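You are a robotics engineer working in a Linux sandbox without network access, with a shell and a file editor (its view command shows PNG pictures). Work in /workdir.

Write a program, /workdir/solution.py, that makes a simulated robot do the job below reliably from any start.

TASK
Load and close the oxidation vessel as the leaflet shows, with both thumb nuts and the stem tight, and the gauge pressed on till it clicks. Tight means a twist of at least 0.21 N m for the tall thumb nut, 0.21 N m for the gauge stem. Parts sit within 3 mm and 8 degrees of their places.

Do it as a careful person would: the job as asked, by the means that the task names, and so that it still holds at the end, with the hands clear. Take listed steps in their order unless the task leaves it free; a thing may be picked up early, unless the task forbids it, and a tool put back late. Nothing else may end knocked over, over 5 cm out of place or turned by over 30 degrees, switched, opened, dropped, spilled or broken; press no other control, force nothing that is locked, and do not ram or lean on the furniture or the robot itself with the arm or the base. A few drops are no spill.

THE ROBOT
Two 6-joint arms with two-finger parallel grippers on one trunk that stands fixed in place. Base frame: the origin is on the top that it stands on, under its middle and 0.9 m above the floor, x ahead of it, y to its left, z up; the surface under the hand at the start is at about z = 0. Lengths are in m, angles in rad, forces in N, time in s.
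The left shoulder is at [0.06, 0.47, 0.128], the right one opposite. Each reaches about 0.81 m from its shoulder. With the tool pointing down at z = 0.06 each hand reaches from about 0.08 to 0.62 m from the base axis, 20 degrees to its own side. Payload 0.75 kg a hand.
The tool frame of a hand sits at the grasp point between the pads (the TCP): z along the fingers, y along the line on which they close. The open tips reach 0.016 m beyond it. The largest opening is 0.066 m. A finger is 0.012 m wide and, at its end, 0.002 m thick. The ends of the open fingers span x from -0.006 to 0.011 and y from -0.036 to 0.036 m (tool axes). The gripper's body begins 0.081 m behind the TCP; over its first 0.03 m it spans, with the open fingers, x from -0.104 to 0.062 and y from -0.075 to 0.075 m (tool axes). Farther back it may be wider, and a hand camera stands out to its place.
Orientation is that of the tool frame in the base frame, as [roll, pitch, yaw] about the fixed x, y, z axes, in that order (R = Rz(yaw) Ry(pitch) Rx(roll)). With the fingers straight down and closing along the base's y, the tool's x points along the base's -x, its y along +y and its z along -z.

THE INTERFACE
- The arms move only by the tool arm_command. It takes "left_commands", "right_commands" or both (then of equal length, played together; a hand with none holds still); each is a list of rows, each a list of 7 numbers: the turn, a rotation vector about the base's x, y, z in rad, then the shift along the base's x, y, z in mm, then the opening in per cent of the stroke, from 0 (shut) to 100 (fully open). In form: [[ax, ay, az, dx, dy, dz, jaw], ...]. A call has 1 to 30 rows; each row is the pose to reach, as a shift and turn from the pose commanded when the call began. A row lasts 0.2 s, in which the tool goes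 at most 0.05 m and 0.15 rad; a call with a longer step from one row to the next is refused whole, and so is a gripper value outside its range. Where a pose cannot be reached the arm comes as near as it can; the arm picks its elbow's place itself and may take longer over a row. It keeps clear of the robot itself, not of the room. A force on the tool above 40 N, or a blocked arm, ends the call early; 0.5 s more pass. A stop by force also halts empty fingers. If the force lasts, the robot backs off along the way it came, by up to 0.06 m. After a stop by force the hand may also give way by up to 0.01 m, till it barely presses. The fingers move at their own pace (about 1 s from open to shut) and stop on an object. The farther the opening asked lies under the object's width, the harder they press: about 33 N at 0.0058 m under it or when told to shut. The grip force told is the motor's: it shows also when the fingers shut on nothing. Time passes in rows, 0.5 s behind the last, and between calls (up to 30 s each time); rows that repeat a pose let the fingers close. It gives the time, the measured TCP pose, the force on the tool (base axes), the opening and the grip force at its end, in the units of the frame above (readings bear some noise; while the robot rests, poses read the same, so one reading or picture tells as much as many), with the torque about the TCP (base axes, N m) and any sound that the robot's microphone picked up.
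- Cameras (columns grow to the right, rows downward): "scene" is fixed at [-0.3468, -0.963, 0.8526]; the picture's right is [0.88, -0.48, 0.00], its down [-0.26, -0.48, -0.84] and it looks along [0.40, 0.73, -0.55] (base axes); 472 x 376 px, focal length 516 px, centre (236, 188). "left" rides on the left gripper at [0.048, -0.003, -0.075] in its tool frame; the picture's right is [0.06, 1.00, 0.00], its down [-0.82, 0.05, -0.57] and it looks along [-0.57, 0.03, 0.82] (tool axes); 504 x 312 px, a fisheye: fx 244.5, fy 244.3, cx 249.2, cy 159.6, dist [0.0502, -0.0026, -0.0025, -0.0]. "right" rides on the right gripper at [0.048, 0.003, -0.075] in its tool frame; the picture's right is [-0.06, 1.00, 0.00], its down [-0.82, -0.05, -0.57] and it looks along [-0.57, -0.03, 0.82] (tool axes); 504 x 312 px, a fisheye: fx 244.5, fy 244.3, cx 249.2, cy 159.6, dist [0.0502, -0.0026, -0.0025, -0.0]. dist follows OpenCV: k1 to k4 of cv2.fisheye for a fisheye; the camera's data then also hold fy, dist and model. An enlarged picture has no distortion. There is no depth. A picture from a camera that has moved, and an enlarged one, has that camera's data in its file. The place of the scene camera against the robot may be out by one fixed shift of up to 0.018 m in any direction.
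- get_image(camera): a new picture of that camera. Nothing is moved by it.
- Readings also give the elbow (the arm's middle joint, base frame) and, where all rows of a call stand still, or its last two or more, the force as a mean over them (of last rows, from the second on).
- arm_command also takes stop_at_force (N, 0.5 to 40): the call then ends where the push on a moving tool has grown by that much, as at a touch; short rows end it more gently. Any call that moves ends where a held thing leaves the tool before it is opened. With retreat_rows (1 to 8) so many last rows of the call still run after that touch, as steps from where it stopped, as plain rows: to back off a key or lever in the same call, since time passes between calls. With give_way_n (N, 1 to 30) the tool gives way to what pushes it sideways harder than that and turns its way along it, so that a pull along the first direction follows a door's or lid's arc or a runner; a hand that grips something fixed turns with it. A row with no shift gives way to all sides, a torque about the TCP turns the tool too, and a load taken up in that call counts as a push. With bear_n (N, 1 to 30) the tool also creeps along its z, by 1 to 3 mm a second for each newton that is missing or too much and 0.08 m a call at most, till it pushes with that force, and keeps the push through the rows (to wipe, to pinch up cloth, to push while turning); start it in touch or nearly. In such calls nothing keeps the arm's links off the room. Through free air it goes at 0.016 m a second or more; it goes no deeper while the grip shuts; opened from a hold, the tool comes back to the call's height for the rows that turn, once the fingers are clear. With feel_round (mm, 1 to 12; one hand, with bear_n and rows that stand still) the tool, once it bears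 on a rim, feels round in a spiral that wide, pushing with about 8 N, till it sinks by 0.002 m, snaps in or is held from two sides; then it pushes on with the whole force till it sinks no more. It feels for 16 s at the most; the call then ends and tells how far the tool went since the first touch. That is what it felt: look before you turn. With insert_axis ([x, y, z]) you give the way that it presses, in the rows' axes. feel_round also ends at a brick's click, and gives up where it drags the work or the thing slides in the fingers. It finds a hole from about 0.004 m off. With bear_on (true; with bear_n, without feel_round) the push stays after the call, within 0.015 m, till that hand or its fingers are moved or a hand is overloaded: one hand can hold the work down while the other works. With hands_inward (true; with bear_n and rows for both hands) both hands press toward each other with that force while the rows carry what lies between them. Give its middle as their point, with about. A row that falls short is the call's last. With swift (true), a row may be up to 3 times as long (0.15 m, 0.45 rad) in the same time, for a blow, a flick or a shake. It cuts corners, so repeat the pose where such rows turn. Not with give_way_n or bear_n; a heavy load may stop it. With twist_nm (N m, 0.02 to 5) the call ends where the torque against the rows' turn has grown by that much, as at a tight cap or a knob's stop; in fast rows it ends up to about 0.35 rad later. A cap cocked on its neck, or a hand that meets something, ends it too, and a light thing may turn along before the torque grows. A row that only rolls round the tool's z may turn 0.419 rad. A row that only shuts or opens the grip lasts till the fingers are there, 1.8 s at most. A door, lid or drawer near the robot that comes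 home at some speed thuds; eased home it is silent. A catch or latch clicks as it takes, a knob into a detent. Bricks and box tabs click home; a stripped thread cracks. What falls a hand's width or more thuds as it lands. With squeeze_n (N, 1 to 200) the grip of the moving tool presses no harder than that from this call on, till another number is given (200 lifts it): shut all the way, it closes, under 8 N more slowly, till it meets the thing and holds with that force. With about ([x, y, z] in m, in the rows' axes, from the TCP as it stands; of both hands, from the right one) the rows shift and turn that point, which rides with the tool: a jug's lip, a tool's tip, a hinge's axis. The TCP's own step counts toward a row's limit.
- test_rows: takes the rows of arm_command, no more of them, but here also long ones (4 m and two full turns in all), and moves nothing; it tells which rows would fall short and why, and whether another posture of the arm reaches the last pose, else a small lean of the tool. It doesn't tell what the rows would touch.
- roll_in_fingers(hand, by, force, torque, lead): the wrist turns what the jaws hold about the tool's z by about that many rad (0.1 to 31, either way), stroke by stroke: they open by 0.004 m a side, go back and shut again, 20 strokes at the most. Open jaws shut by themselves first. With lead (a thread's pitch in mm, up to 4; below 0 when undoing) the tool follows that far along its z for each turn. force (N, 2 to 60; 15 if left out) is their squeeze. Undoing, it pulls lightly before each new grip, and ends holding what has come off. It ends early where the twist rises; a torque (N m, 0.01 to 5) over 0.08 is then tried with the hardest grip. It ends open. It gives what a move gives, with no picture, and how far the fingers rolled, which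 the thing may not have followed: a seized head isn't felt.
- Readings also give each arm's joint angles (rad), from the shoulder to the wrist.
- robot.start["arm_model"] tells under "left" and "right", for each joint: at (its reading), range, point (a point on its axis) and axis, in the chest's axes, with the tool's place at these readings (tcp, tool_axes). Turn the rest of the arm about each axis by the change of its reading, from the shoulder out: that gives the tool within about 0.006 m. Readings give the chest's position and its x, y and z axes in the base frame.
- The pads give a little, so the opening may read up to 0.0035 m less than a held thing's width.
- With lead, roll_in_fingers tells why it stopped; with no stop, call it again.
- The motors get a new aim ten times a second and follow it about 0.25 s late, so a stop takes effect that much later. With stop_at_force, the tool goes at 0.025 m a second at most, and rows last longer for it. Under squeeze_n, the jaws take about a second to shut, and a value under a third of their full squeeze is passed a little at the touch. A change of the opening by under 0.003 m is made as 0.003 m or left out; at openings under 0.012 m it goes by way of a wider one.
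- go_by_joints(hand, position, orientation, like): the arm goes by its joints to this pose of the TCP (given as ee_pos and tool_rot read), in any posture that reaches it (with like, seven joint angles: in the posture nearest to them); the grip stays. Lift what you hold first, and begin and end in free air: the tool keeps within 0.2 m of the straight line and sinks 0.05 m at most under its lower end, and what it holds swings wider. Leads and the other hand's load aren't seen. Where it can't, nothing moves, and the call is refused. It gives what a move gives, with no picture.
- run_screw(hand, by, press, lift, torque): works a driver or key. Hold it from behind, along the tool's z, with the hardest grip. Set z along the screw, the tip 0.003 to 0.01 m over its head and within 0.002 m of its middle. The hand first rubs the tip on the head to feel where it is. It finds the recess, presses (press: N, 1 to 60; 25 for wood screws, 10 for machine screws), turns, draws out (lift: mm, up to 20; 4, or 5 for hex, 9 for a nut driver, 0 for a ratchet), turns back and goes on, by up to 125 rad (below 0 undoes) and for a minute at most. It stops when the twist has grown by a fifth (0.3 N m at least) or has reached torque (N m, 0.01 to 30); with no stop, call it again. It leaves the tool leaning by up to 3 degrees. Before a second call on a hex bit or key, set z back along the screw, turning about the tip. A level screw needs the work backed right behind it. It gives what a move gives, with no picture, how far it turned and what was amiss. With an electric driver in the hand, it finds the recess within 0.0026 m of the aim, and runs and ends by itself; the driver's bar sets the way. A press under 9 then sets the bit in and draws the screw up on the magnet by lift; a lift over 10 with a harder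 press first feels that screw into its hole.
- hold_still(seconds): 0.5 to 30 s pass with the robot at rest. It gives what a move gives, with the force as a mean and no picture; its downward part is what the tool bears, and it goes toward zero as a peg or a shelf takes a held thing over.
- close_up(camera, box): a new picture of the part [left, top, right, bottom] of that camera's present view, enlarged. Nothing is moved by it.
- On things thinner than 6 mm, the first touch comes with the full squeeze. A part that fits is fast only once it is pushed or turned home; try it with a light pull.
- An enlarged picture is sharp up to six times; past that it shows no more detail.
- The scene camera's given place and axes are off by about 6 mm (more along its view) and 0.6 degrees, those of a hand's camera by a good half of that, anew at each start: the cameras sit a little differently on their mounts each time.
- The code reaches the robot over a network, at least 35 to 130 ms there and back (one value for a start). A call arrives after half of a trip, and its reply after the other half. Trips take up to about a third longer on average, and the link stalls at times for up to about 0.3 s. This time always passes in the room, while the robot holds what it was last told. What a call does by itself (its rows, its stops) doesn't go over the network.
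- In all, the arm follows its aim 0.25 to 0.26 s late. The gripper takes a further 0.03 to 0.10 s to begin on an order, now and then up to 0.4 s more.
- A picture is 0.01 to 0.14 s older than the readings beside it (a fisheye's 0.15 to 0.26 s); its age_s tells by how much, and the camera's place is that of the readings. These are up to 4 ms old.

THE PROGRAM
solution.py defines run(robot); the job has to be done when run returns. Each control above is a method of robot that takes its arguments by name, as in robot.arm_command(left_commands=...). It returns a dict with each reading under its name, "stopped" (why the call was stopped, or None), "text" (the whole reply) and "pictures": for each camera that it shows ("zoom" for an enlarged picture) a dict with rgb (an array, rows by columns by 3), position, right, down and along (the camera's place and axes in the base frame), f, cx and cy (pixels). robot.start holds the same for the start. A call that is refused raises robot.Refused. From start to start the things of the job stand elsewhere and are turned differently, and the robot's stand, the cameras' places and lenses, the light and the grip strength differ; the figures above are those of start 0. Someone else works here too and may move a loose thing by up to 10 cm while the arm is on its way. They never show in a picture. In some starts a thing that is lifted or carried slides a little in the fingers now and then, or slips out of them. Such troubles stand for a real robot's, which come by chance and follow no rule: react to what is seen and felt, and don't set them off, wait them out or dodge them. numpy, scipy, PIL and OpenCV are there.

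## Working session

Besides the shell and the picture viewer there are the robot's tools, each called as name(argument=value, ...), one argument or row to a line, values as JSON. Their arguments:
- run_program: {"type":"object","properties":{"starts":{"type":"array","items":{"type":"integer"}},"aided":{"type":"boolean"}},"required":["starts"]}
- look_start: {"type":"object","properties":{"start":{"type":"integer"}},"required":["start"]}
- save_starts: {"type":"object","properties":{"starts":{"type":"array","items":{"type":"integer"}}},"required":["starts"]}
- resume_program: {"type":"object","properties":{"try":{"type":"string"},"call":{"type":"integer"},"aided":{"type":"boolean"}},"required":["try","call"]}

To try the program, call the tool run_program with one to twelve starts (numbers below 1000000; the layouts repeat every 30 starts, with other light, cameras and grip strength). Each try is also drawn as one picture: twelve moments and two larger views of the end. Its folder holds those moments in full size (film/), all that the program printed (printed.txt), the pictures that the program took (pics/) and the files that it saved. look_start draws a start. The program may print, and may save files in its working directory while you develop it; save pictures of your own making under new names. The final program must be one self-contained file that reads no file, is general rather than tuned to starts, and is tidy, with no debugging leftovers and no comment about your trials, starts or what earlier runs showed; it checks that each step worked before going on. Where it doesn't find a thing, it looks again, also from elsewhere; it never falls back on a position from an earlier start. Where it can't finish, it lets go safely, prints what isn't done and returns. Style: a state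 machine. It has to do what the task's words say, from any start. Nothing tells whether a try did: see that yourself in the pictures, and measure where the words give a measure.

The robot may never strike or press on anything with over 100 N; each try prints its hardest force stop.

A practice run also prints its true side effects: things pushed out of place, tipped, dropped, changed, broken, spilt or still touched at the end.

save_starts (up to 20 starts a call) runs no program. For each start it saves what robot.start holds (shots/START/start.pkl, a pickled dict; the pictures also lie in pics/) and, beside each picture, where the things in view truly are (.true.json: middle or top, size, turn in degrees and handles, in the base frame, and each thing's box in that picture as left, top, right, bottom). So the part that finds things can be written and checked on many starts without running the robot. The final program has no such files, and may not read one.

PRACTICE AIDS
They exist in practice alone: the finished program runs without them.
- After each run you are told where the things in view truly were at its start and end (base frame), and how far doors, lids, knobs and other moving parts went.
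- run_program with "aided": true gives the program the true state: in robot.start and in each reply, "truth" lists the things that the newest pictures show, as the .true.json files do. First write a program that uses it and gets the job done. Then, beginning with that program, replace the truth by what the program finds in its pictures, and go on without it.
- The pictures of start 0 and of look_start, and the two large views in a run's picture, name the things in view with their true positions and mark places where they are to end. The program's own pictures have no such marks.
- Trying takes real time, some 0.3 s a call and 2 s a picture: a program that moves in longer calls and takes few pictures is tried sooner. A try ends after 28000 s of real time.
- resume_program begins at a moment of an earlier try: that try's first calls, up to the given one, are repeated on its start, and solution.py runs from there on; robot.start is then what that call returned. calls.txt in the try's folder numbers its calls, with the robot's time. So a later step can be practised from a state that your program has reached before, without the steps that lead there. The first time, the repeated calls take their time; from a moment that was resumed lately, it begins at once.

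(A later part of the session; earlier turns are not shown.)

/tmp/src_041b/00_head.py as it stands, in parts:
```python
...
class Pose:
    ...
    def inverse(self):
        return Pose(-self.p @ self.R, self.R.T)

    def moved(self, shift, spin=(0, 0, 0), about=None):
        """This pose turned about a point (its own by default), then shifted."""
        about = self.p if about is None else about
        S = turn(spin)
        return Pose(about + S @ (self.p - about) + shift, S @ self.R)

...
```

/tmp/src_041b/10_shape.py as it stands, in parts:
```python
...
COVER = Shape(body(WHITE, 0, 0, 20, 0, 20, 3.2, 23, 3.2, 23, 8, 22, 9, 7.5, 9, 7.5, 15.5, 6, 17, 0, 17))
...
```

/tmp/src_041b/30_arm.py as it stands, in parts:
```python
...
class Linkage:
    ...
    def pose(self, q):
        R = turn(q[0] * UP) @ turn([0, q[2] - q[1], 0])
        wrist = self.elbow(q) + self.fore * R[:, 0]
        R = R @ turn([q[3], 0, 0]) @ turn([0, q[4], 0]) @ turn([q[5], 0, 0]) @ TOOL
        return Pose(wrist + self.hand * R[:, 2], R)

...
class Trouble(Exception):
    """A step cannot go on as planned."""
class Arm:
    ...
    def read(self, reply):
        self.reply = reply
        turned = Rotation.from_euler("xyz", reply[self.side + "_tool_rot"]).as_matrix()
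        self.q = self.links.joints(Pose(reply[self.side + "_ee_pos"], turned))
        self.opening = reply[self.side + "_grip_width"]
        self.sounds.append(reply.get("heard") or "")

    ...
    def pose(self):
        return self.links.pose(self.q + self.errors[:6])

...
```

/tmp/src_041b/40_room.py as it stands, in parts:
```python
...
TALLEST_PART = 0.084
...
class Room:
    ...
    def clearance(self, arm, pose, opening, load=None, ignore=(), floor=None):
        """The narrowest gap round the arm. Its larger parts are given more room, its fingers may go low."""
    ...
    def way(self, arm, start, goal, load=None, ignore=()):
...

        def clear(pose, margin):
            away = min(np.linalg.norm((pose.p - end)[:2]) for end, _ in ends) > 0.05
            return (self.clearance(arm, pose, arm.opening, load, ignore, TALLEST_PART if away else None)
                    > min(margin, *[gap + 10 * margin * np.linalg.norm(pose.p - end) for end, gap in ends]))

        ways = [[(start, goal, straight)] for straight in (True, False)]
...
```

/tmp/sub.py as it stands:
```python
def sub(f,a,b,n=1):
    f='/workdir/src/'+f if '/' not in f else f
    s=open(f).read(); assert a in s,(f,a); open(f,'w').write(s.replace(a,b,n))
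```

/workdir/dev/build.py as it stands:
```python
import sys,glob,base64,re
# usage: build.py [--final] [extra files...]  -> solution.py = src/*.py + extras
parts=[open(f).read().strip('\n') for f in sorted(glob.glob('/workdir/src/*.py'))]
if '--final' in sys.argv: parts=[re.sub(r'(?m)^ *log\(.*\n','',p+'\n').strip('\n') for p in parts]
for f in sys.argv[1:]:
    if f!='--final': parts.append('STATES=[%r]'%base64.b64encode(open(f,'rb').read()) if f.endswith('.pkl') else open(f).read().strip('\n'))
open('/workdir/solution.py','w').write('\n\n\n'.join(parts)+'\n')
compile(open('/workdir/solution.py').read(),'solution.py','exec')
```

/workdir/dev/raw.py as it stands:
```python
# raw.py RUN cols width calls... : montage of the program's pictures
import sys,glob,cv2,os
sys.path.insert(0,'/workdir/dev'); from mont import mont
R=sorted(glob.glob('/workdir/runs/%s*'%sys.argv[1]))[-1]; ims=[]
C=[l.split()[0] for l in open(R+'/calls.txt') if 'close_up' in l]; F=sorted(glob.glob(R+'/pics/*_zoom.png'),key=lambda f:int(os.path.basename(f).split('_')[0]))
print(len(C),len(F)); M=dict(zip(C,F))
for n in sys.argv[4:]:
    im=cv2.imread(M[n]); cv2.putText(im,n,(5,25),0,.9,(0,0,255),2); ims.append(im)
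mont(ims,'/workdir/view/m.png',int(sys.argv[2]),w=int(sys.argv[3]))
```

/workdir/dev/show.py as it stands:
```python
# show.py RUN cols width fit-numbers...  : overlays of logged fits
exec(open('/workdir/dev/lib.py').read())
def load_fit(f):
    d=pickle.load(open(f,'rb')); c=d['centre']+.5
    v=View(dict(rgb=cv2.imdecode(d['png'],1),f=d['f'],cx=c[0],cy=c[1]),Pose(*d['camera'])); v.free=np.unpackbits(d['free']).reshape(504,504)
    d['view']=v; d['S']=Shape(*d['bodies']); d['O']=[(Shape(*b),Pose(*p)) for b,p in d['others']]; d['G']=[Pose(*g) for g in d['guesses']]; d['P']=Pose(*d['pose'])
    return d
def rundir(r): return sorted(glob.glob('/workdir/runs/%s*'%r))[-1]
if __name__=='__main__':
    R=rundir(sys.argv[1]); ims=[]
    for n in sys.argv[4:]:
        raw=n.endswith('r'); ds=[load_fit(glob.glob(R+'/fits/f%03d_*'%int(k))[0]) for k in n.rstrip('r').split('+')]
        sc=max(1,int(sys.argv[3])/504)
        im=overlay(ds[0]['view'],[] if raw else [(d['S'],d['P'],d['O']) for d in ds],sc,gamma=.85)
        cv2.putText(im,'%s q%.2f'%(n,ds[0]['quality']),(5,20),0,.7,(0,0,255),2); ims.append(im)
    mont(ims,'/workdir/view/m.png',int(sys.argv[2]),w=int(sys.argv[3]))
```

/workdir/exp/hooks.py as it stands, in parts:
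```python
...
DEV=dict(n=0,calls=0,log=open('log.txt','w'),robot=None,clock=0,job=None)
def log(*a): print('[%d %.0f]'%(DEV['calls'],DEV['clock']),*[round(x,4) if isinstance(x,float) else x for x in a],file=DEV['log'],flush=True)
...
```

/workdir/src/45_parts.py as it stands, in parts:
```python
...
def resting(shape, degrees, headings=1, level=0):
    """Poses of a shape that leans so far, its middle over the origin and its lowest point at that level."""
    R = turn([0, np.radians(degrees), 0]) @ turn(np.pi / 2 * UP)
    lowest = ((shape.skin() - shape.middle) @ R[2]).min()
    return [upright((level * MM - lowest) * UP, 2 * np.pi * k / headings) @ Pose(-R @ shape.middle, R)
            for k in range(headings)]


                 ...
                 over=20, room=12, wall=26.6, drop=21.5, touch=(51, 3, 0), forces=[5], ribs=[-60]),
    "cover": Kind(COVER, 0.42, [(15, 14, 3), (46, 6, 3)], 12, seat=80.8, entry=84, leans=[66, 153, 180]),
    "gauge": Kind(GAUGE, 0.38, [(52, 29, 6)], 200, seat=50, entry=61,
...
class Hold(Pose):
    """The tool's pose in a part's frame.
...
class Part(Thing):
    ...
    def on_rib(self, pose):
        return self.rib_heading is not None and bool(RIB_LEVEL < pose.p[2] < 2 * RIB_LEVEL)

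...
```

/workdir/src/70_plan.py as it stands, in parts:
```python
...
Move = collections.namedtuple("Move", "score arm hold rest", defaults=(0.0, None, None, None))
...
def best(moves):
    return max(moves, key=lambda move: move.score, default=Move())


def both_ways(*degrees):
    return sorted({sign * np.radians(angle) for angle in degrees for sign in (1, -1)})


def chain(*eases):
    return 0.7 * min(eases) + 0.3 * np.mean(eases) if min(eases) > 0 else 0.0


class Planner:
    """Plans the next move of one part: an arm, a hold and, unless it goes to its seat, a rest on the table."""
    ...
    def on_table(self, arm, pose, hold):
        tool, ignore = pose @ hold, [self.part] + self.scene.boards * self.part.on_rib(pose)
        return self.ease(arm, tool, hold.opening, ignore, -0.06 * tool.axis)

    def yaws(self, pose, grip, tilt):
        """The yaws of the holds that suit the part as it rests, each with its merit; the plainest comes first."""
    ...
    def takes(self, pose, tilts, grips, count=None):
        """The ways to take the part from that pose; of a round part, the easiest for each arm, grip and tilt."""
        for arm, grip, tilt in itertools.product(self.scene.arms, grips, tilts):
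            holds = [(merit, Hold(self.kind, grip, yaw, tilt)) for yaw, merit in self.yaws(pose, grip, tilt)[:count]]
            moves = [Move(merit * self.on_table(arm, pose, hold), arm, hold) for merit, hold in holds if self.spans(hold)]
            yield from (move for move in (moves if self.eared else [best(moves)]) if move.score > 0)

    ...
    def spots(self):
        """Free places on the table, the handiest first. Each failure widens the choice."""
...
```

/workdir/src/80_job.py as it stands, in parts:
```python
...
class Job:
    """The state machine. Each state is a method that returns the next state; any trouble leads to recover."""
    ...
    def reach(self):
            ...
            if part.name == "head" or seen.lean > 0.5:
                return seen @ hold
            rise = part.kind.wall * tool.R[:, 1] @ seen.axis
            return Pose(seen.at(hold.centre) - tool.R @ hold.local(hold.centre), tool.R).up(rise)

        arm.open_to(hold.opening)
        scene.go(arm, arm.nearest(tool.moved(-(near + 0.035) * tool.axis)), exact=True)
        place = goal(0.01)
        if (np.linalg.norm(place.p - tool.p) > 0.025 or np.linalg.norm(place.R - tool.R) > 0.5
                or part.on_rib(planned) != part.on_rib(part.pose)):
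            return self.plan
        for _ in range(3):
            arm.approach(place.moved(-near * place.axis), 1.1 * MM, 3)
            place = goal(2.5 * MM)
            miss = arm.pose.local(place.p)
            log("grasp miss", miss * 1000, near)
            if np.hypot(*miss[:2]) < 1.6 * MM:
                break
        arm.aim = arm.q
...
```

```bash
cd /workdir && export OMP_NUM_THREADS=1 OPENBLAS_NUM_THREADS=1 && (timeout 570 python3 dev/fuzz2.py 0 2 6 cover,gauge,head > /tmp/fz0.txt 2>&1 &  timeout 570 python3 dev/fuzz2.py 1 2 3 liner,coil,spring,ring,washer,gasket > /tmp/fz1.txt 2>&1; wait); cat /tmp/fz0.txt /tmp/fz1.txt | cut -c1-200 | tail -70
```

```text
BAD 0 cover 180 [0.327 0.052 0.008] gap 44 head 6 vessel [ 0.24 -0.03] ['NONE', 'NONE']
BAD 0 cover 180 [0.403 0.144 0.008] gap 63 head -14 vessel [ 0.24 -0.03] ['NONE', 'NONE']
BAD 0 cover 180 [0.39  0.109 0.008] gap 68 head 54 vessel [ 0.24 -0.03] ['NONE', 'NONE']
BAD 0 gauge 180 [0.153 0.001 0.019] gap 13 head 73 vessel [ 0.24 -0.03] ['NONE', 'NONE']
BAD 2 cover 180 [0.294 0.096 0.008] gap 3 head -134 vessel [0.29 0.02] ['NONE', 'NONE']
BAD 2 cover 180 [0.124 0.319 0.008] gap 40 head -27 vessel [0.29 0.02] ['NONE', 'NONE']
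BAD 4 cover 180 [ 0.402 -0.013  0.008] gap 27 head -162 vessel [0.29 0.02] ['NONE', 'NONE']
BAD 4 cover 180 [0.37  0.097 0.008] gap 36 head 7 vessel [0.29 0.02] ['NONE', 'NONE']
BAD 6 cover 180 [0.403 0.099 0.008] gap 42 head -4 vessel [ 0.34 -0.03] ['NONE', 'NONE']
BAD 8 cover 180 [0.423 0.075 0.008] gap 6 head 157 vessel [ 0.34 -0.03] ['NONE', 'NONE']
BAD 8 cover 180 [0.417 0.013 0.008] gap 8 head 158 vessel [ 0.34 -0.03] ['NONE', 'NONE']
BAD 9 washer 0 [0.12  0.038 0.001] gap 8 head 0 vessel [0.19 0.02] ['NONE', 'NONE']
BAD 9 gasket 0 [ 0.11  -0.014  0.001] gap 22 head 0 vessel [0.19 0.02] ['NONE', 'NONE']
BAD 27 spring 90 [0.314 0.132 0.01 ] gap 7 head -4 vessel [0.35 0.07] ['NONE', 'NONE']
BAD 27 spring 90 [0.225 0.058 0.01 ] gap 7 head -38 vessel [0.35 0.07] ['NONE', 'NONE']
BAD 29 coil 90 [0.33  0.129 0.018] gap 2 head 4 vessel [0.34 0.07] ['NONE', 'NONE']
('coil', 90) {'ok': 44, 'BAD': 1}
('gasket', 0) {'ok': 44, 'BAD': 1}
('liner', 90) {'ok': 45}
('ring', 0) {'ok': 45}
('spring', 90) {'ok': 43, 'BAD': 2}
('washer', 0) {'ok': 44, 'BAD': 1}
```

```bash
cd /workdir && export OMP_NUM_THREADS=1 OPENBLAS_NUM_THREADS=1 && cat exp/drop.py; grep -h "cover" runs/03*/log.txt | grep "TRUTH\|TROUBLE" | grep -o "\], [0-9]*, " | sort | uniq -c | sort -rn | head -20; sed -i 's/leans=\[66, 153, 180\]/leans=[84, 66, 153, 180]/' src/45_parts.py; (ALL=1 timeout 500 python3 dev/fuzz2.py 0 6 4 cover > /tmp/fz0.txt 2>&1 & ALL=1 timeout 500 python3 dev/fuzz2.py 3 6 4 cover > /tmp/fz1.txt 2>&1; wait); cat /tmp/fz0.txt /tmp/fz1.txt | cut -c1-200 | tail -70
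```

```text
# practice only: lets go of parts on the way, to try the recovery
DROP=dict(p=.6,at=None,done=set(),rng=None)
_lift=Job.lift
@functools.wraps(_lift)
def lift(self):
    D=DROP; p=self.part
    if D['rng'] is None:
        D['rng']=np.random.default_rng(int(abs(sum(self.arm.robot.start['left_ee_pos']))*1e6)); D['pick']={id(q):D['rng'].random()<D['p'] for q in self.scene.parts}
    D['at']=None
    if D['pick'][id(p)] and id(p) not in D['done'] and (not self.move.rest or D['rng'].random()<.5): D['at']=D['rng'].uniform(.6,6); D['done'].add(id(p))
    return _lift(self)
Job.lift=lift
_send=Arm.send
def send(self,orders,**o):
    D=DROP; job=DEV['job']
    if D['at'] is None or not job.part.in_hand or self.jaw>0: return _send(self,orders,**o)
    n=int(D['at']/.2)+1
    if n>=len(orders)-1 and job.state.__name__=='lift' or n>len(orders)+8: D['at']-=.2*len(orders); return _send(self,orders,**o)
    D['at']=None; n=max(1,min(n,len(orders)-4)); _send(self,orders[:n+1],**o); self.aim=self.q
    log('DROP',job.part.name,job.held.p); self.open_to(self.opening+.007); self.open_to(0)
    self.reply['stopped']='let go for practice'; return False
Arm.send=send
_give_up=Job.give_up
@functools.wraps(_give_up)
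def give_up(self):
    _give_up(self); sc=self.scene; p=self.part
    if p is None: return self.clear_hands
    log('SKIP',p.name)
    for q in list(sc.parts):
        if q is p or q.base is p and q.name!='ring' or p.name=='liner' and q.name=='spring' or p.name=='head' and not q.seated:
            if q.pose and not q.seated: sc.things.append(Thing(q.name,q.shape,q.pose))
            sc.parts.remove(q); sc.things.remove(q); q.seated=True; q.pose=q.seat()
    return self.choose
Job.give_up=give_up
MOST_FAILURES=4
    138 ], 0, 
     11 ], 10, 
      3 ], 1, 
ok  0 cover 180 [0.327 0.052 0.008] gap 44 head 6 vessel [ 0.24 -0.03] ['l 0.33 t-135R84', 'l 0.76 t44R0', 'l 0.80 t0']
ok  0 cover 153 [0.411 0.103 0.011] gap 57 head -33 vessel [ 0.24 -0.03] ['l 0.23 t-135R84', 'l 0.76 t44R0', 'l 0.80 t0']
ok  0 cover 153 [0.403 0.144 0.011] gap 70 head -14 vessel [ 0.24 -0.03] ['l 0.47 t-135R84', 'l 0.84 t44R0', 'l 0.81 t0']
ok  0 cover 66 [0.371 0.172 0.022] gap 98 head 50 vessel [ 0.24 -0.03] ['l 0.86 t15']
ok  6 cover 84 [0.214 0.049 0.022] gap 11 head 132 vessel [ 0.34 -0.03] ['l 0.37 t-45']
ok  6 cover 153 [0.419 0.154 0.011] gap 79 head 4 vessel [ 0.34 -0.03] ['l 0.36 t-135R84', 'r 0.41 t-45']
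ok  6 cover 180 [0.365 0.147 0.008] gap 27 head -19 vessel [ 0.34 -0.03] ['l 0.32 t-135R84', 'r 0.41 t-45']
ok  6 cover 180 [0.341 0.147 0.008] gap 9 head -161 vessel [ 0.34 -0.03] ['l 0.32 t-135R84', 'r 0.41 t-45']
ok  12 cover 153 [0.419 0.072 0.011] gap 44 head 92 vessel [0.29 0.02] ['l 0.53 t-135R84', 'l 0.61 t-45']
ok  12 cover 84 [0.383 0.026 0.022] gap 22 head -91 vessel [0.29 0.02] ['r 0.60 t44R0', 'l 0.85 t0']
ok  12 cover 153 [0.374 0.006 0.011] gap 10 head -100 vessel [0.29 0.02] ['r 0.20 t-135R84', 'l 0.60 t-45']
ok  12 cover 180 [ 0.413 -0.045  0.008] gap 22 head -95 vessel [0.29 0.02] ['l 0.28 t-135R84', 'l 0.50 t-45']
ok  18 cover 180 [0.401 0.092 0.008] gap 8 head -134 vessel [0.29 0.12] ['l 0.33 t-135R84', 'l 0.43 t-45']
ok  18 cover 84 [0.388 0.226 0.022] gap 63 head 126 vessel [0.29 0.12] ['l 0.38 t-45']
ok  18 cover 153 [0.374 0.21  0.011] gap 50 head -64 vessel [0.29 0.12] ['l 0.43 t-135R84', 'l 0.43 t-45']
ok  18 cover 153 [0.363 0.166 0.011] gap 15 head -109 vessel [0.29 0.12] ['l 0.14 t-135R84', 'l 0.43 t-45']
ok  24 cover 84 [ 0.5   -0.04   0.022] gap 13 head -74 vessel [ 0.34 -0.03] ['r 0.57 t-52R0', 'r 0.86 t0']
ok  24 cover 84 [0.442 0.027 0.022] gap 45 head -119 vessel [ 0.34 -0.03] ['l 0.41 t105R84', 'l 0.65 t-45']
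BAD 24 cover 153 [0.352 0.068 0.011] gap 30 head -66 vessel [ 0.34 -0.03] ['NONE', 'NONE']
ok  24 cover 66 [ 0.246 -0.095  0.022] gap 31 head -120 vessel [ 0.34 -0.03] ['r 0.30 t-45']
('cover', 66) {'ok': 2}
('cover', 84) {'ok': 5}
('cover', 153) {'ok': 7, 'BAD': 1}
('cover', 180) {'ok': 5}
ok  3 cover 180 [0.322 0.099 0.008] gap 56 head 157 vessel [ 0.34 -0.03] ['l 0.33 t-135R84', 'l 0.65 t-45']
ok  3 cover 66 [0.319 0.123 0.022] gap 73 head 24 vessel [ 0.34 -0.03] ['l 0.69 t15']
ok  3 cover 180 [0.379 0.194 0.008] gap 140 head 30 vessel [ 0.34 -0.03] ['l 0.33 t-135R84', 'l 0.65 t-45']
ok  3 cover 84 [0.31  0.068 0.022] gap 30 head -171 vessel [ 0.34 -0.03] ['l 0.65 t-45']
ok  9 cover 84 [0.049 0.105 0.022] gap 36 head 7 vessel [0.19 0.02] ['l 0.39 t-45']
ok  9 cover 180 [0.032 0.154 0.008] gap 37 head -166 vessel [0.19 0.02] ['l 0.32 t-135R84', 'l 0.70 t44R0', 'l 0.95 t0']
ok  9 cover 180 [0.313 0.063 0.008] gap 43 head 127 vessel [0.19 0.02] ['r 0.27 t-135R84', 'r 0.51 t-45']
ok  9 cover 66 [0.025 0.225 0.022] gap 46 head -46 vessel [0.19 0.02] ['l 0.55 t15']
ok  15 cover 180 [0.412 0.206 0.008] gap 64 head -47 vessel [0.34 0.07] ['l 0.34 t-135R84', 'l 0.30 t-45']
ok  15 cover 153 [0.414 0.287 0.011] gap 83 head -3 vessel [0.34 0.07] ['l 0.54 t-135R84', 'l 0.25 t-45']
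ok  15 cover 84 [0.379 0.221 0.022] gap 52 head 4 vessel [0.34 0.07] ['l 0.53 t-45']
ok  15 cover 84 [0.37  0.2   0.022] gap 29 head 99 vessel [0.34 0.07] ['l 0.51 t-45']
ok  21 cover 84 [ 0.373 -0.005  0.022] gap 27 head 177 vessel [0.28 0.02] ['r 0.38 t-90R84', 'r 0.65 t-45']
ok  21 cover 180 [0.461 0.066 0.008] gap 30 head -45 vessel [0.28 0.02] ['l 0.30 t-135R84', 'r 0.32 t-45']
ok  21 cover 66 [0.428 0.126 0.022] gap 60 head 81 vessel [0.28 0.02] ['l 0.88 t15']
ok  21 cover 66 [0.445 0.07  0.022] gap 50 head -32 vessel [0.28 0.02] ['l 0.52 t-75R84', 'l 0.60 t-45']
ok  27 cover 66 [0.38  0.235 0.022] gap 62 head -100 vessel [0.35 0.07] ['l 0.57 t-75R84', 'l 0.64 t-45']
ok  27 cover 153 [0.393 0.191 0.011] gap 13 head -119 vessel [0.35 0.07] ['l 0.14 t-135R84', 'l 0.51 t-45']
ok  27 cover 66 [0.295 0.246 0.022] gap 2 head 140 vessel [0.35 0.07] ['l 0.32 t-45']
ok  27 cover 66 [0.411 0.204 0.022] gap 19 head 36 vessel [0.35 0.07] ['l 0.94 t44R0', 'l 1.00 t0']
('cover', 66) {'ok': 7}
('cover', 84) {'ok': 5}
('cover', 153) {'ok': 2}
('cover', 180) {'ok': 6}
```

```bash
cd /workdir && sed -n 70,100p exp/hooks.py; cat > exp/e_flip.py <<'EOF'
# practice only: first turns the cover over, then lets the program deal with it
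_next=Planner.next_move
def next_move(self):
    p=self.part
    if p.name!='cover' or DEV.get('flipped'): return _next(self)
    found=Move()
    for take,arm,hold,_ in self.takes(p.pose,both_ways(45,50),p.kind.grips):
        for spot in self.spots[:8]:
            for r in resting(COVER,106,14):
                rest=r.moved(spot); level=Hold(p.kind,hold.grip,self.yaws(r,hold.grip,hold.tilt)[0][0],hold.tilt)
                found=best([found,Move(chain(take,self.on_table(arm,rest,level)),arm,hold,rest@level@hold.inverse())])
    return found
Planner.next_move=next_move
_sd=Job.set_down
@functools.wraps(_sd)
def set_down(self):
    r=_sd(self)
    if self.part.name=='cover' and not DEV.get('flipped'): DEV['flipped']=True; self.part.pose=None; self.part.rests=0; log('FLIPPED')
    return r
Job.set_down=set_down
DEV['until']=lambda job,name: job.part is not None and job.part.name=='spring'
EOF
python3 dev/build.py exp/hooks.py exp/e_flip.py
```

```text
    r=DEV['robot']=Spy(robot)
    if robot.start['clock']>.01 and 'STATES' in globals(): DEV['calls'],job=loads(base64.b64decode(STATES[-1]))
    else: job=Job(r)
    DEV['job']=job
    if 'prepare' in globals(): prepare(job)
    try: job.run()
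    except Exception: log('CRASH',traceback.format_exc()); print(traceback.format_exc()[-600:])
    if 'afterwards' in globals(): afterwards(job)
```

run_program(
  starts=[30,33,36,45],
  aided=true,
)

```text
start 30: the program ran to its end; ended at 348 s after 174 calls; force stops 0; side effects: none; picture: runs/042_start30/film.png
truly, at the start (base frame, m): glass liner middle [0.368, -0.113, 0.042], turned 10.0 degrees; copper coil middle [0.3, 0.113, 0.037], turned -103.0 degrees; white liner cover middle [0.444, 0.242, 0.009], turned -85.0 degrees; hold-down spring middle [0.163, 0.303, 0.008], turned -74.0 degrees; black seal ring middle [0.081, 0.216, 0.018], turned -89.0 degrees; steel vessel head middle [0.276, -0.347, 0.025], turned 48.0 degrees; steel washer middle [0.082, 0.146, 0.017], turned -89.0 degrees; steel washer middle [0.083, 0.096, 0.017], turned -89.0 degrees; copper gasket middle [0.108, -0.165, 0.017], turned -82.0 degrees; tall thumb nut middle [0.08, -0.042, 0.016], turned 87.0 degrees; tall thumb nut middle [0.328, -0.041, 0.012], turned -37.0 degrees; gauge stem middle [0.327, -0.196, 0.012], turned -126.0 degrees; pressure gauge middle [0.215, -0.136, 0.02], turned 123.0 degrees; leaflet middle [0.55, -0.172, 0.133], turned -99.0 degrees; rib board middle [0.082, 0.156, 0.008], turned -89.0 degrees; peg board middle [0.106, -0.153, 0.011], turned -82.0 degrees
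truly, at the end (base frame, m): glass liner middle [0.24, -0.03, 0.062], turned 10.0 degrees; copper coil middle [0.24, -0.031, 0.061], turned 140.0 degrees; white liner cover middle [0.24, -0.03, 0.11], turned 78.0 degrees; hold-down spring middle [0.163, 0.303, 0.008], turned -74.0 degrees; black seal ring middle [0.081, 0.216, 0.018], turned -89.0 degrees; steel vessel head middle [0.276, -0.347, 0.025], turned 48.0 degrees; steel washer middle [0.082, 0.146, 0.017], turned -89.0 degrees; steel washer middle [0.083, 0.096, 0.017], turned -89.0 degrees; copper gasket middle [0.108, -0.165, 0.017], turned -82.0 degrees; tall thumb nut middle [0.08, -0.042, 0.016], turned 87.0 degrees; tall thumb nut middle [0.328, -0.041, 0.012], turned -37.0 degrees; gauge stem middle [0.327, -0.196, 0.012], turned -126.0 degrees; pressure gauge middle [0.215, -0.136, 0.02], turned 123.0 degrees; peg board middle [0.106, -0.153, 0.011], turned -82.0 degrees; rib board middle [0.082, 0.156, 0.008], turned -89.0 degrees; leaflet middle [0.55, -0.172, 0.133], turned -99.0 degrees

start 33: the program ran to its end; ended at 1098 s after 509 calls; force stops 0; side effects: none; picture: runs/042_start33/film.png
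truly, at the start (base frame, m): glass liner middle [0.413, 0.06, 0.042], turned 66.0 degrees; copper coil middle [0.4, 0.187, 0.037], turned -177.0 degrees; white liner cover middle [0.325, 0.331, 0.009], turned -154.0 degrees; hold-down spring middle [0.531, 0.032, 0.008], turned -159.0 degrees; black seal ring middle [0.17, 0.19, 0.018], turned -76.0 degrees; steel vessel head middle [0.417, -0.286, 0.025], turned 1.0 degrees; steel washer middle [0.188, 0.122, 0.017], turned -76.0 degrees; steel washer middle [0.2, 0.073, 0.017], turned -76.0 degrees; copper gasket middle [0.204, -0.163, 0.017], turned -122.0 degrees; tall thumb nut middle [0.428, -0.204, 0.012], turned 27.0 degrees; tall thumb nut middle [0.461, -0.094, 0.014], turned -47.0 degrees; gauge stem middle [0.361, -0.167, 0.012], turned -104.0 degrees; pressure gauge middle [0.098, -0.218, 0.02], turned 24.0 degrees; rib board middle [0.185, 0.131, 0.008], turned -76.0 degrees; peg board middle [0.21, -0.153, 0.011], turned -122.0 degrees; leaflet middle [0.625, -0.236, 0.133], turned -93.0 degrees
truly, at the end (base frame, m): glass liner middle [0.34, -0.03, 0.062], turned 82.0 degrees; copper coil middle [0.34, -0.03, 0.061], turned -85.0 degrees; white liner cover middle [0.278, 0.141, 0.023], turned 117.0 degrees; hold-down spring middle [0.531, 0.032, 0.008], turned -159.0 degrees; black seal ring middle [0.17, 0.19, 0.018], turned -76.0 degrees; steel vessel head middle [0.417, -0.286, 0.025], turned 1.0 degrees; steel washer middle [0.188, 0.122, 0.017], turned -76.0 degrees; steel washer middle [0.2, 0.073, 0.017], turned -76.0 degrees; copper gasket middle [0.204, -0.163, 0.017], turned -122.0 degrees; tall thumb nut middle [0.428, -0.204, 0.012], turned 27.0 degrees; tall thumb nut middle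 [0.461, -0.094, 0.014], turned -47.0 degrees; gauge stem middle [0.361, -0.167, 0.012], turned -104.0 degrees; pressure gauge middle [0.098, -0.218, 0.02], turned 24.0 degrees; steel ball pot middle [0.357, -0.652, 0.016], turned -78.0 degrees; black ball cup middle [0.25, -0.65, 0.006], turned -90.0 degrees; bronze thrust disc middle [0.25, -0.75, 0.005], turned -90.0 degrees
reach: the cover is not where it was
check: the cover is not on its seat
check: the cover is not on its seat
check: the cover is not on its seat
check: the cover is not on its seat
check: the cover is not on its seat
check: the cover is not on its seat
check: the cover is not on its seat
check: the cover is not on its seat
Not done: cover, spring, ring, head, washer, washer, nut, nut, gasket, stem, gauge

start 36: the program ran to its end; ended at 577 s after 268 calls; force stops 3, the hardest at 44 N; side effects: none; picture: runs/042_start36/film.png
truly, at the start (base frame, m): glass liner middle [0.425, 0.021, 0.042], turned -149.0 degrees; copper coil middle [0.141, 0.324, 0.037], turned 58.0 degrees; white liner cover middle [0.349, 0.217, 0.009], turned -99.0 degrees; hold-down spring middle [0.315, 0.116, 0.008], turned -156.0 degrees; black seal ring middle [0.212, 0.173, 0.018], turned -117.0 degrees; steel vessel head middle [0.376, -0.211, 0.025], turned 12.0 degrees; steel washer middle [0.18, 0.111, 0.017], turned -117.0 degrees; steel washer middle [0.157, 0.066, 0.017], turned -117.0 degrees; copper gasket middle [0.245, -0.262, 0.017], turned -90.0 degrees; tall thumb nut middle [0.186, -0.262, 0.012], turned 35.0 degrees; tall thumb nut middle [0.423, -0.301, 0.014], turned 165.0 degrees; gauge stem middle [0.314, 0.065, 0.012], turned 133.0 degrees; pressure gauge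 middle [0.178, -0.35, 0.02], turned -175.0 degrees; rib board middle [0.185, 0.12, 0.008], turned -117.0 degrees; peg board middle [0.245, -0.25, 0.011], turned -90.0 degrees; leaflet middle [0.626, -0.21, 0.133], turned -93.0 degrees
truly, at the end (base frame, m): glass liner middle [0.34, -0.031, 0.062], turned -162.0 degrees; copper coil middle [0.339, -0.031, 0.061], turned 179.0 degrees; white liner cover middle [0.341, -0.031, 0.11], turned -97.0 degrees; hold-down spring middle [0.315, 0.116, 0.008], turned -156.0 degrees; black seal ring middle [0.212, 0.173, 0.018], turned -117.0 degrees; steel vessel head middle [0.411, -0.207, 0.025], turned 21.0 degrees; steel washer middle [0.18, 0.111, 0.017], turned -117.0 degrees; steel washer middle [0.157, 0.066, 0.017], turned -117.0 degrees; copper gasket middle [0.308, -0.23, 0.017], turned -95.0 degrees; tall thumb nut middle [0.179, -0.251, 0.012], turned 74.0 degrees; tall thumb nut middle [0.423, -0.301, 0.014], turned 165.0 degrees; gauge stem middle [0.314, 0.065, 0.012], turned 133.0 degrees; pressure gauge middle [0.178, -0.35, 0.02], turned -175.0 degrees; peg board middle [0.313, -0.217, 0.011], turned -96.0 degrees; rib board middle [0.185, 0.12, 0.008], turned -117.0 degrees; leaflet middle [0.626, -0.21, 0.133], turned -93.0 degrees
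set_down: the right arm was stopped: stopped in row 25 (right hand): the force on the tool passed its limit at 44 N (the readings are from after the stop); the commanded pose is now the measured one
set_down: the right arm was stopped: stopped in row 4 (right hand): the force on the tool passed its limit at 40 N (the readings are from after the stop); the commanded pose is now the measured one
set_down: the right arm was stopped: stopped in row 5 (right hand): the force on the tool passed its limit at 40 N (the readings are from after the stop); the commanded pose is now the measured one

start 45: the program ran to its end; ended at 439 s after 226 calls; force stops 0; side effects: none; picture: runs/042_start45/film.png
truly, at the start (base frame, m): glass liner middle [0.54, 0.235, 0.042], turned 69.0 degrees; copper coil middle [0.211, 0.447, 0.037], turned -146.0 degrees; white liner cover middle [0.382, 0.357, 0.009], turned 137.0 degrees; hold-down spring middle [0.396, 0.107, 0.008], turned -173.0 degrees; black seal ring middle [0.261, 0.321, 0.018], turned -83.0 degrees; steel vessel head middle [0.331, -0.202, 0.025], turned -93.0 degrees; steel washer middle [0.271, 0.252, 0.017], turned -83.0 degrees; steel washer middle [0.277, 0.202, 0.017], turned -83.0 degrees; copper gasket middle [0.154, -0.151, 0.017], turned -113.0 degrees; tall thumb nut middle [0.172, -0.093, 0.02], turned -16.0 degrees; tall thumb nut middle [0.332, -0.071, 0.014], turned 95.0 degrees; gauge stem middle [0.424, -0.176, 0.012], turned 74.0 degrees; pressure gauge middle [0.473, -0.009, 0.02], turned 176.0 degrees; rib board middle [0.269, 0.262, 0.008], turned -83.0 degrees; peg board middle [0.159, -0.14, 0.011], turned -113.0 degrees; leaflet middle [0.649, -0.095, 0.133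], turned -80.0 degrees
truly, at the end (base frame, m): glass liner middle [0.34, 0.069, 0.062], turned -37.0 degrees; copper coil middle [0.339, 0.069, 0.061], turned -151.0 degrees; white liner cover middle [0.341, 0.069, 0.11], turned 62.0 degrees; hold-down spring middle [0.396, 0.107, 0.008], turned -173.0 degrees; black seal ring middle [0.261, 0.321, 0.018], turned -83.0 degrees; steel vessel head middle [0.331, -0.202, 0.025], turned -93.0 degrees; steel washer middle [0.271, 0.252, 0.017], turned -83.0 degrees; steel washer middle [0.277, 0.202, 0.017], turned -83.0 degrees; copper gasket middle [0.154, -0.151, 0.017], turned -113.0 degrees; tall thumb nut middle [0.172, -0.093, 0.02], turned -16.0 degrees; tall thumb nut middle [0.332, -0.071, 0.014], turned 95.0 degrees; gauge stem middle [0.424, -0.176, 0.012], turned 74.0 degrees; pressure gauge middle [0.473, -0.009, 0.02], turned 176.0 degrees; rib board middle [0.269, 0.262, 0.008], turned -83.0 degrees; peg board middle [0.159, -0.14, 0.011], turned -113.0 degrees; steel ball pot middle [0.357, -0.552, 0.016], turned -78.0 degrees
carry: the left arm was stopped: stopped in row 2 (left hand): the held thing left the tool; the commanded pose is now the measured one
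reach: the cover is not where it was
reach: the cover is not where it was
```

```bash
cd /workdir && n=$(grep "FLIPPED" runs/042_start36/log.txt | sed 's/^\[\([0-9]*\).*/\1/' | head -1); W=200 dev/lg 042_start36 $n 270 "   approach| f[0-9]*_|candidates|grasp|miss \[" | head -70
```

```text
[128 244] FLIPPED
[128 244] STATE find cover left
[165 321] located cover 0.54 [0.17 -0.04 0.01] 179.0
[165 321] TRUTH find cover [([0.168, -0.04, 0.009], 180, 0.0, -153.0)]
[165 321] STATE examine cover right
[167 344] TRUTH examine cover [([0.168, -0.04, 0.009], 180, 0.0, -153.0)]
[167 344] STATE plan cover right
[167 344] PLAN 0.27 right (46, 6, 3) tilt -135 [1.53 1.11 2.03 -1.45 0.51 -0.94] (array([132.38, -109.31, 21.42]), (84.0))
[167 344] STATE reach cover right
[177 372] TRUTH reach cover [([0.168, -0.04, 0.009], 180, 0.0, -153.0)]
[177 372] STATE lift cover right
[178 374] closed 0.045 9.8
[180 376] held 0.045 [2.12 0.08 12.89] [-0.22 3.07 0.14]
[180 376] STATE set_down cover right
[183 385] setting [0.13 -0.11 0.05] 1.7316
[184 388] set [0.13 -0.1 0.02] 81.431
[187 392] STATE plan cover right
[187 392] PLAN 0.77 right (15, 14, 3) tilt 44 [1.09 0.78 1.32 0.49 1.62 -2.52] (array([140. , -105.64, 0. ]), (0.0))
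[187 392] STATE reach cover right
[191 413] TRUTH reach cover [([0.114, -0.113, 0.009], 0, 0.0, -144.0)]
[191 413] STATE plan cover right
[191 413] PLAN 0.40 right (46, 6, 3) tilt -135 [1.76 1.17 2.13 -1.16 0.8 -0.81] (array([132.38, -109.31, 21.42]), (84.0))
[191 413] STATE reach cover right
[202 437] TRUTH reach cover [([0.114, -0.113, 0.009], 0, 0.0, -144.0)]
[202 437] STATE lift cover right
[203 439] closed 0.045 9.5
[205 441] held 0.045 [3.11 0.14 12.84] [-64.06 155.29 -64.38]
[205 441] STATE set_down cover right
[207 450] NOTE arm_command right hand out of reach, approached as far as the arm can row 7 (row 7: joint 5 at its end (1 is at the shoulder); short by 0.003 m and 0.07 rad)
[207 450] big miss right [-2.3 -0.2 0.6] [47.2 -10.6 -1.1] q0 [1.81 1.27 2.12 -1.03 0.88 -0.95] q [1.25 0.47 0.87 0.27 2.18 -1.05] dq [-5. 478. 411. -431. -734. -550.]
[208 450] setting [0.13 -0.11 0.03] 29.8356
[209 453] NOTE arm_command right hand out of reach, approached as far as the arm can row 13 (row 13: joint 5 at its end (1 is at the shoulder); short by 0.001 m and 0.052 rad)
[209 453] big miss right [0.3 -1.5 -0.4] [21.1 -4.4 0.6] q0 [1.25 0.47 0.87 0.27 2.19 -1.05] q [1.29 0.46 0.85 0.17 2.19 -1.5 ] dq [0. 264. 292. -57. -400. -93.]
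[210 453] setting [0.13 -0.11 0.03] 13.1846
[211 456] NOTE arm_command right hand out of reach, approached as far as the arm can row 11 (row 11: joint 5 at its end (1 is at the shoulder); short by 0.001 m and 0.052 rad)
[211 456] big miss right [0.6 -1.2 0.1] [9.6 -1.4 0.2] q0 [1.29 0.46 0.85 0.17 2.19 -1.5 ] q [1.28 0.47 0.86 0.2 2.19 -1.68] dq [-4. 121. 138. -16. -183. -48.]
[212 458] set [0.13 -0.11 0.02] 79.035
[215 462] STATE plan cover right
[215 462] PLAN 0.76 right (15, 14, 3) tilt 44 [1.08 0.79 1.33 0.49 1.61 -2.53] (array([140. , -105.64, 0. ]), (0.0))
[215 462] STATE reach cover right
[218 475] TRUTH reach cover [([0.122, -0.116, 0.009], 0, 0.0, 158.0)]
[218 475] STATE plan cover right
[218 475] PLAN 0.43 right (46, 6, 3) tilt -135 [1.71 1.19 2.14 -1.17 0.77 -0.84] (array([338.12, -338.88, 21.42]), (84.0))
[218 475] STATE reach cover right
[225 498] TRUTH reach cover [([0.122, -0.116, 0.009], 0, 0.0, 158.0)]
[225 498] STATE lift cover right
[226 501] closed 0.045 9.3
[228 502] held 0.045 [2.75 0.19 12.58] [63.13 -155.53 62.77]
[228 502] STATE set_down cover right
[229 508] STOP arm_command stopped in row 25 (right hand): the force on the tool passed its limit at 44 N (the readings are from after the stop); the commanded pose is now the measured one
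[229 508] NOTE arm_command stopped in row 25 (right hand) the force on the tool passed its limit at 44 N (the readings are from after the stop); the commanded pose is now the measured one
[229 508] TROUBLE set_down the right arm was stopped: stopped in row 25 (right hand): the force on the tool passed its limit at 44 N (the readings are from after the stop); the commanded pose is now t
[229 508] STATE recover cover right
[230 510] STATE set_down cover right
[231 511] STOP arm_command stopped in row 4 (right hand): the force on the tool passed its limit at 40 N (the readings are from after the stop); the commanded pose is now the measured one
[231 511] NOTE arm_command stopped in row 4 (right hand) the force on the tool passed its limit at 40 N (the readings are from after the stop); the commanded pose is now the measured one
[231 511] TROUBLE set_down the right arm was stopped: stopped in row 4 (right hand): the force on the tool passed its limit at 40 N (the readings are from after the stop); the commanded pose is now th
[231 511] STATE recover cover right
[232 513] STATE set_down cover right
[233 515] STOP arm_command stopped in row 5 (right hand): the force on the tool passed its limit at 40 N (the readings are from after the stop); the commanded pose is now the measured one
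[233 515] NOTE arm_command stopped in row 5 (right hand) the force on the tool passed its limit at 40 N (the readings are from after the stop); the commanded pose is now the measured one
[233 515] big miss right [-2.7 13. 81. ] [17. -25.2 1.6] q0 [1. 0.79 1.7 -0.9 2.13 -0.73] q [1.01 0.75 1.7 -1. 2.11 -1.05] dq [4. 255. -16. 21. 73. 311.]
[233 515] TROUBLE set_down the right arm was stopped: stopped in row 5 (right hand): the force on the tool passed its limit at 40 N (the readings are from after the stop); the commanded pose is now th
[233 515] STATE recover cover right
[234 516] STATE set_down cover right
[237 526] setting [0.12 -0.12 0.02] 0.2983
[238 528] set [0.12 -0.12 0. ] 1.1738
[241 531] STATE plan cover right
[241 531] PLAN 0.87 right (15, 14, 3) tilt 0 [1.36 1.17 1.81 0.08 0.93 -0.12] None
[241 531] STATE reach cover right
```

View /workdir/runs/042_start36/film.png

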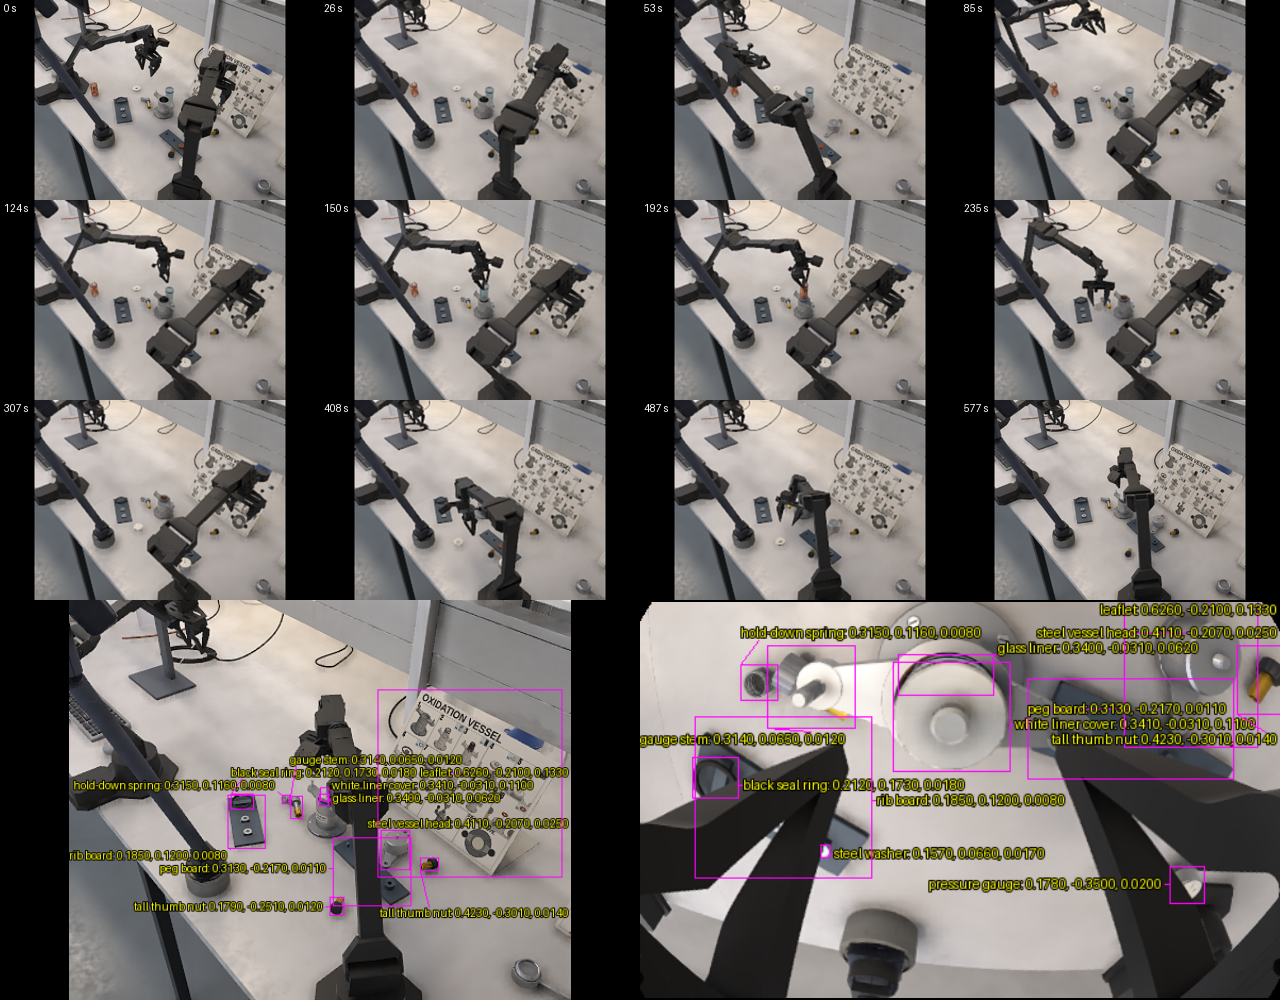

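```bash
cd /workdir && export OMP_NUM_THREADS=1 OPENBLAS_NUM_THREADS=1 && cat > /tmp/e3.py <<'EOF'
exec(open('/tmp/sub.py').read())
sub('80_job.py','''        if (np.linalg.norm(place.p - tool.p) > 0.025 or np.linalg.norm(place.R - tool.R) > 0.5
                or part.on_rib(planned) != part.on_rib(part.pose)):
''','''        if (np.linalg.norm(place.p - tool.p) > 0.025 or np.linalg.norm(place.R - tool.R) > 0.5
                or part.pose.axis @ planned.axis < 0.87 or part.on_rib(planned) != part.on_rib(part.pose)):
''')
sub('40_room.py','''        def clear(pose, margin):
            away = min(np.linalg.norm((pose.p - end)[:2]) for end, _ in ends) > 0.05
            return (self.clearance(arm, pose, arm.opening, load, ignore, TALLEST_PART if away else None)
                    > min(margin, *[gap + 10 * margin * np.linalg.norm(pose.p - end) for end, gap in ends]))
''','''        if ends[1][1] < -0.008:
            raise Trouble("there is no room for the %s hand" % arm.side)

        def clear(pose, margin):
            away = min(np.linalg.norm((pose.p - end)[:2]) for end, _ in ends) > 0.05
            return (self.clearance(arm, pose, arm.opening, load, ignore, TALLEST_PART if away else None)
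                    > min(margin, *[gap + (10 * margin + 0.04) * np.linalg.norm(pose.p - end) for end, gap in ends]))
''')
EOF
python3 /tmp/e3.py;  n=$(grep "FLIPPED" runs/042_start33/log.txt | sed 's/^\[\([0-9]*\).*/\1/' | head -1); W=200 dev/lg 042_start33 $n 250 "   approach|grasp|miss \[" | head -70
```

```text
[135 246] FLIPPED
[135 246] STATE find cover left
[137 251] candidates [(0.53)]
[139 254] candidates [(0.51), (0.02)]
[141 259] candidates [(0.5), (0.02)]
[143 265] candidates [(0.5), (0.03), (0.02)]
[145 273] candidates [(0.52), (0.11), (0.03), (0.02)]
[170 313] candidates [(0.51), (0.15), (0.08), (0.08), (0.07), (0.07)]
[170 313] located cover 0.51 [0.3 0.08 0.01] 154.0
[170 313] TRUTH find cover [([0.303, 0.084, 0.009], 180, 0.0, 130.0)]
[170 313] STATE examine cover right
[173 340] f076_COVER q 0.38 n 394 p [300.3 84.4 15.4] d [0.5 -1.2 -3.6] lean 157.6
[173 340] f077_COVER q 0.66 n 366 p [302.3 82.5 16.3] d [-0.9 0.1 -0.6] lean 169.8
[173 340] TRUTH examine cover [([0.303, 0.084, 0.009], 180, 0.0, 130.0)]
[173 340] STATE plan cover left
[173 340] PLAN 0.47 left (46, 6, 3) tilt -135 [-1.28 0.92 1.61 0.78 0.99 1.35] (array([297.62, 122.61, 21.42]), (84.0))
[173 340] STATE reach cover left
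[177 360] f078_COVER q 0.50 n 361 p [302. 81.4 16.3] d [0.6 -1.6 -0.1] lean 176.5
[177 360] f079_COVER q 0.58 n 359 p [301.7 81.7 16.7] d [0.3 -1.6 -0.3] lean 178.3
[179 364] f080_COVER q 0.54 n 570 p [301.5 81.7 16.4] d [-0.4 -0. 0. ] lean 179.2
[179 364] f081_COVER q 0.54 n 570 p [301.5 81.8 16.3] d [-0.4 -0.1 0. ] lean 179.4
[181 366] f082_COVER q 0.48 n 581 p [301.8 81.5 15.9] d [0.2 -0.2 -0.4] lean 178.3
[181 366] f083_COVER q 0.47 n 580 p [301.8 81.5 16. ] d [0.2 -0.2 -0.4] lean 178.2
[183 367] f084_COVER q 0.47 n 581 p [301.7 81.3 16.4] d [-0.1 -0.1 0.4] lean 178.0
[183 367] f085_COVER q 0.47 n 582 p [301.7 81.3 16.4] d [-0.1 -0.1 0.5] lean 178.0
[183 367] TRUTH reach cover [([0.303, 0.084, 0.009], 180, 0.0, 130.0)]
[183 367] STATE lift cover left
[184 369] closed 0.0448 10.0
[186 371] f086_COVER q 0.46 n 541 p [302.5 84. 55.7] d [0.5 0. -0. ] lean 177.4
[186 371] f087_COVER q 0.47 n 539 p [302.5 84. 55.7] d [0.5 0. -0. ] lean 177.4
[186 371] held 0.0448 [3.86 -0.03 12.66] [-1.15 -0.3 -1.52]
[186 371] STATE set_down cover left
[189 379] f088_COVER q 0.47 n 537 p [299. 122.3 46.8] d [-0.2 -0.4 -0.1] lean 85.5
[189 379] f089_COVER q 0.47 n 537 p [299. 122.3 46.9] d [-0.2 -0.4 -0.1] lean 85.8
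[189 379] setting [0.3 0.12 0.05] 1.4736
[190 382] set [0.3 0.12 0.02] 85.028
[193 385] STATE plan cover left
[193 385] PLAN 0.65 left (15, 14, 3) tilt -45 [-1.3 0.92 1.56 0.68 1.2 0.97] None
[193 385] STATE reach cover left
[197 393] f090_COVER q 0.24 n 428 p [280.7 138.8 28.7] d [-17.2 19.1 7.4] lean 83.2
[197 393] f091_COVER q 0.23 n 405 p [283.8 142. 23.3] d [-14.1 22.2 1.5] lean 86.1
[197 393] TROUBLE reach the cover is not where it was [([0.278, 0.141, 0.023], 90, -0.008, 117.0)]
[197 393] STATE recover cover left
[200 397] STATE find cover left
[202 399] candidates [(0.03)]
[204 402] candidates [(0.12), (0.1)]
[206 407] candidates [(0.21), (0.13), (0.11), (0.08)]
[208 412] candidates [(0.15), (0.14), (0.11), (0.07)]
[210 419] candidates [(0.15), (0.14), (0.12), (0.11), (0.1), (0.07)]
[236 462] candidates [(0.12), (0.12), (0.11), (0.11), (0.1), (0.09)]
[236 462] TRUTH find cover [([0.278, 0.141, 0.023], 90, -0.008, 117.0)]
[236 462] STATE revisit cover right
[237 482] STATE check cover right
[238 482] f092_mix q 0.64 n 747 p [337.9 -29.3 -1.1] d [0.3 1.9 -1.1] lean 0.2
[238 482] f093_COVER q 0.47 n 512 p [336.8 -29.3 97.2] d [-0.8 -0.2 -2.4] lean 0.2
[238 482] f094_COVER q 0.52 n 589 p [336.6 -29.9 98.1] d [-0.8 0.2 -1.6] lean 7.2
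[238 482] inspect cover 0.4712 False [-0.19 0.81 -2.44] 0.1204
[238 482] TROUBLE check the cover is not on its seat [([0.278, 0.141, 0.023], 90, -0.008, 117.0)]
[238 482] STATE recover cover right
[238 482] STATE find cover right
[241 491] candidates [(0.02)]
[243 494] candidates [(0.09), (0.02)]
[245 498] candidates [(0.11), (0.1), (0.09), (0.02)]
[247 504] candidates [(0.11), (0.11), (0.09), (0.03)]
[249 511] candidates [(0.12), (0.1), (0.1), (0.09), (0.08), (0.03)]
```

```bash
cd /workdir && export OMP_NUM_THREADS=1 OPENBLAS_NUM_THREADS=1 && python3 dev/show.py 042_start33 4 380 90r 90 77r 77 && cp view/m.png view/a.png && python3 dev/raw.py 042_start33 4 380 202 204 206 208 && python3 -c "
import cv2,numpy as np
cv2.imwrite('view/m.png',np.vstack([cv2.imread('view/a.png'),cv2.imread('view/m.png')]))"
```

```text
222 222
```

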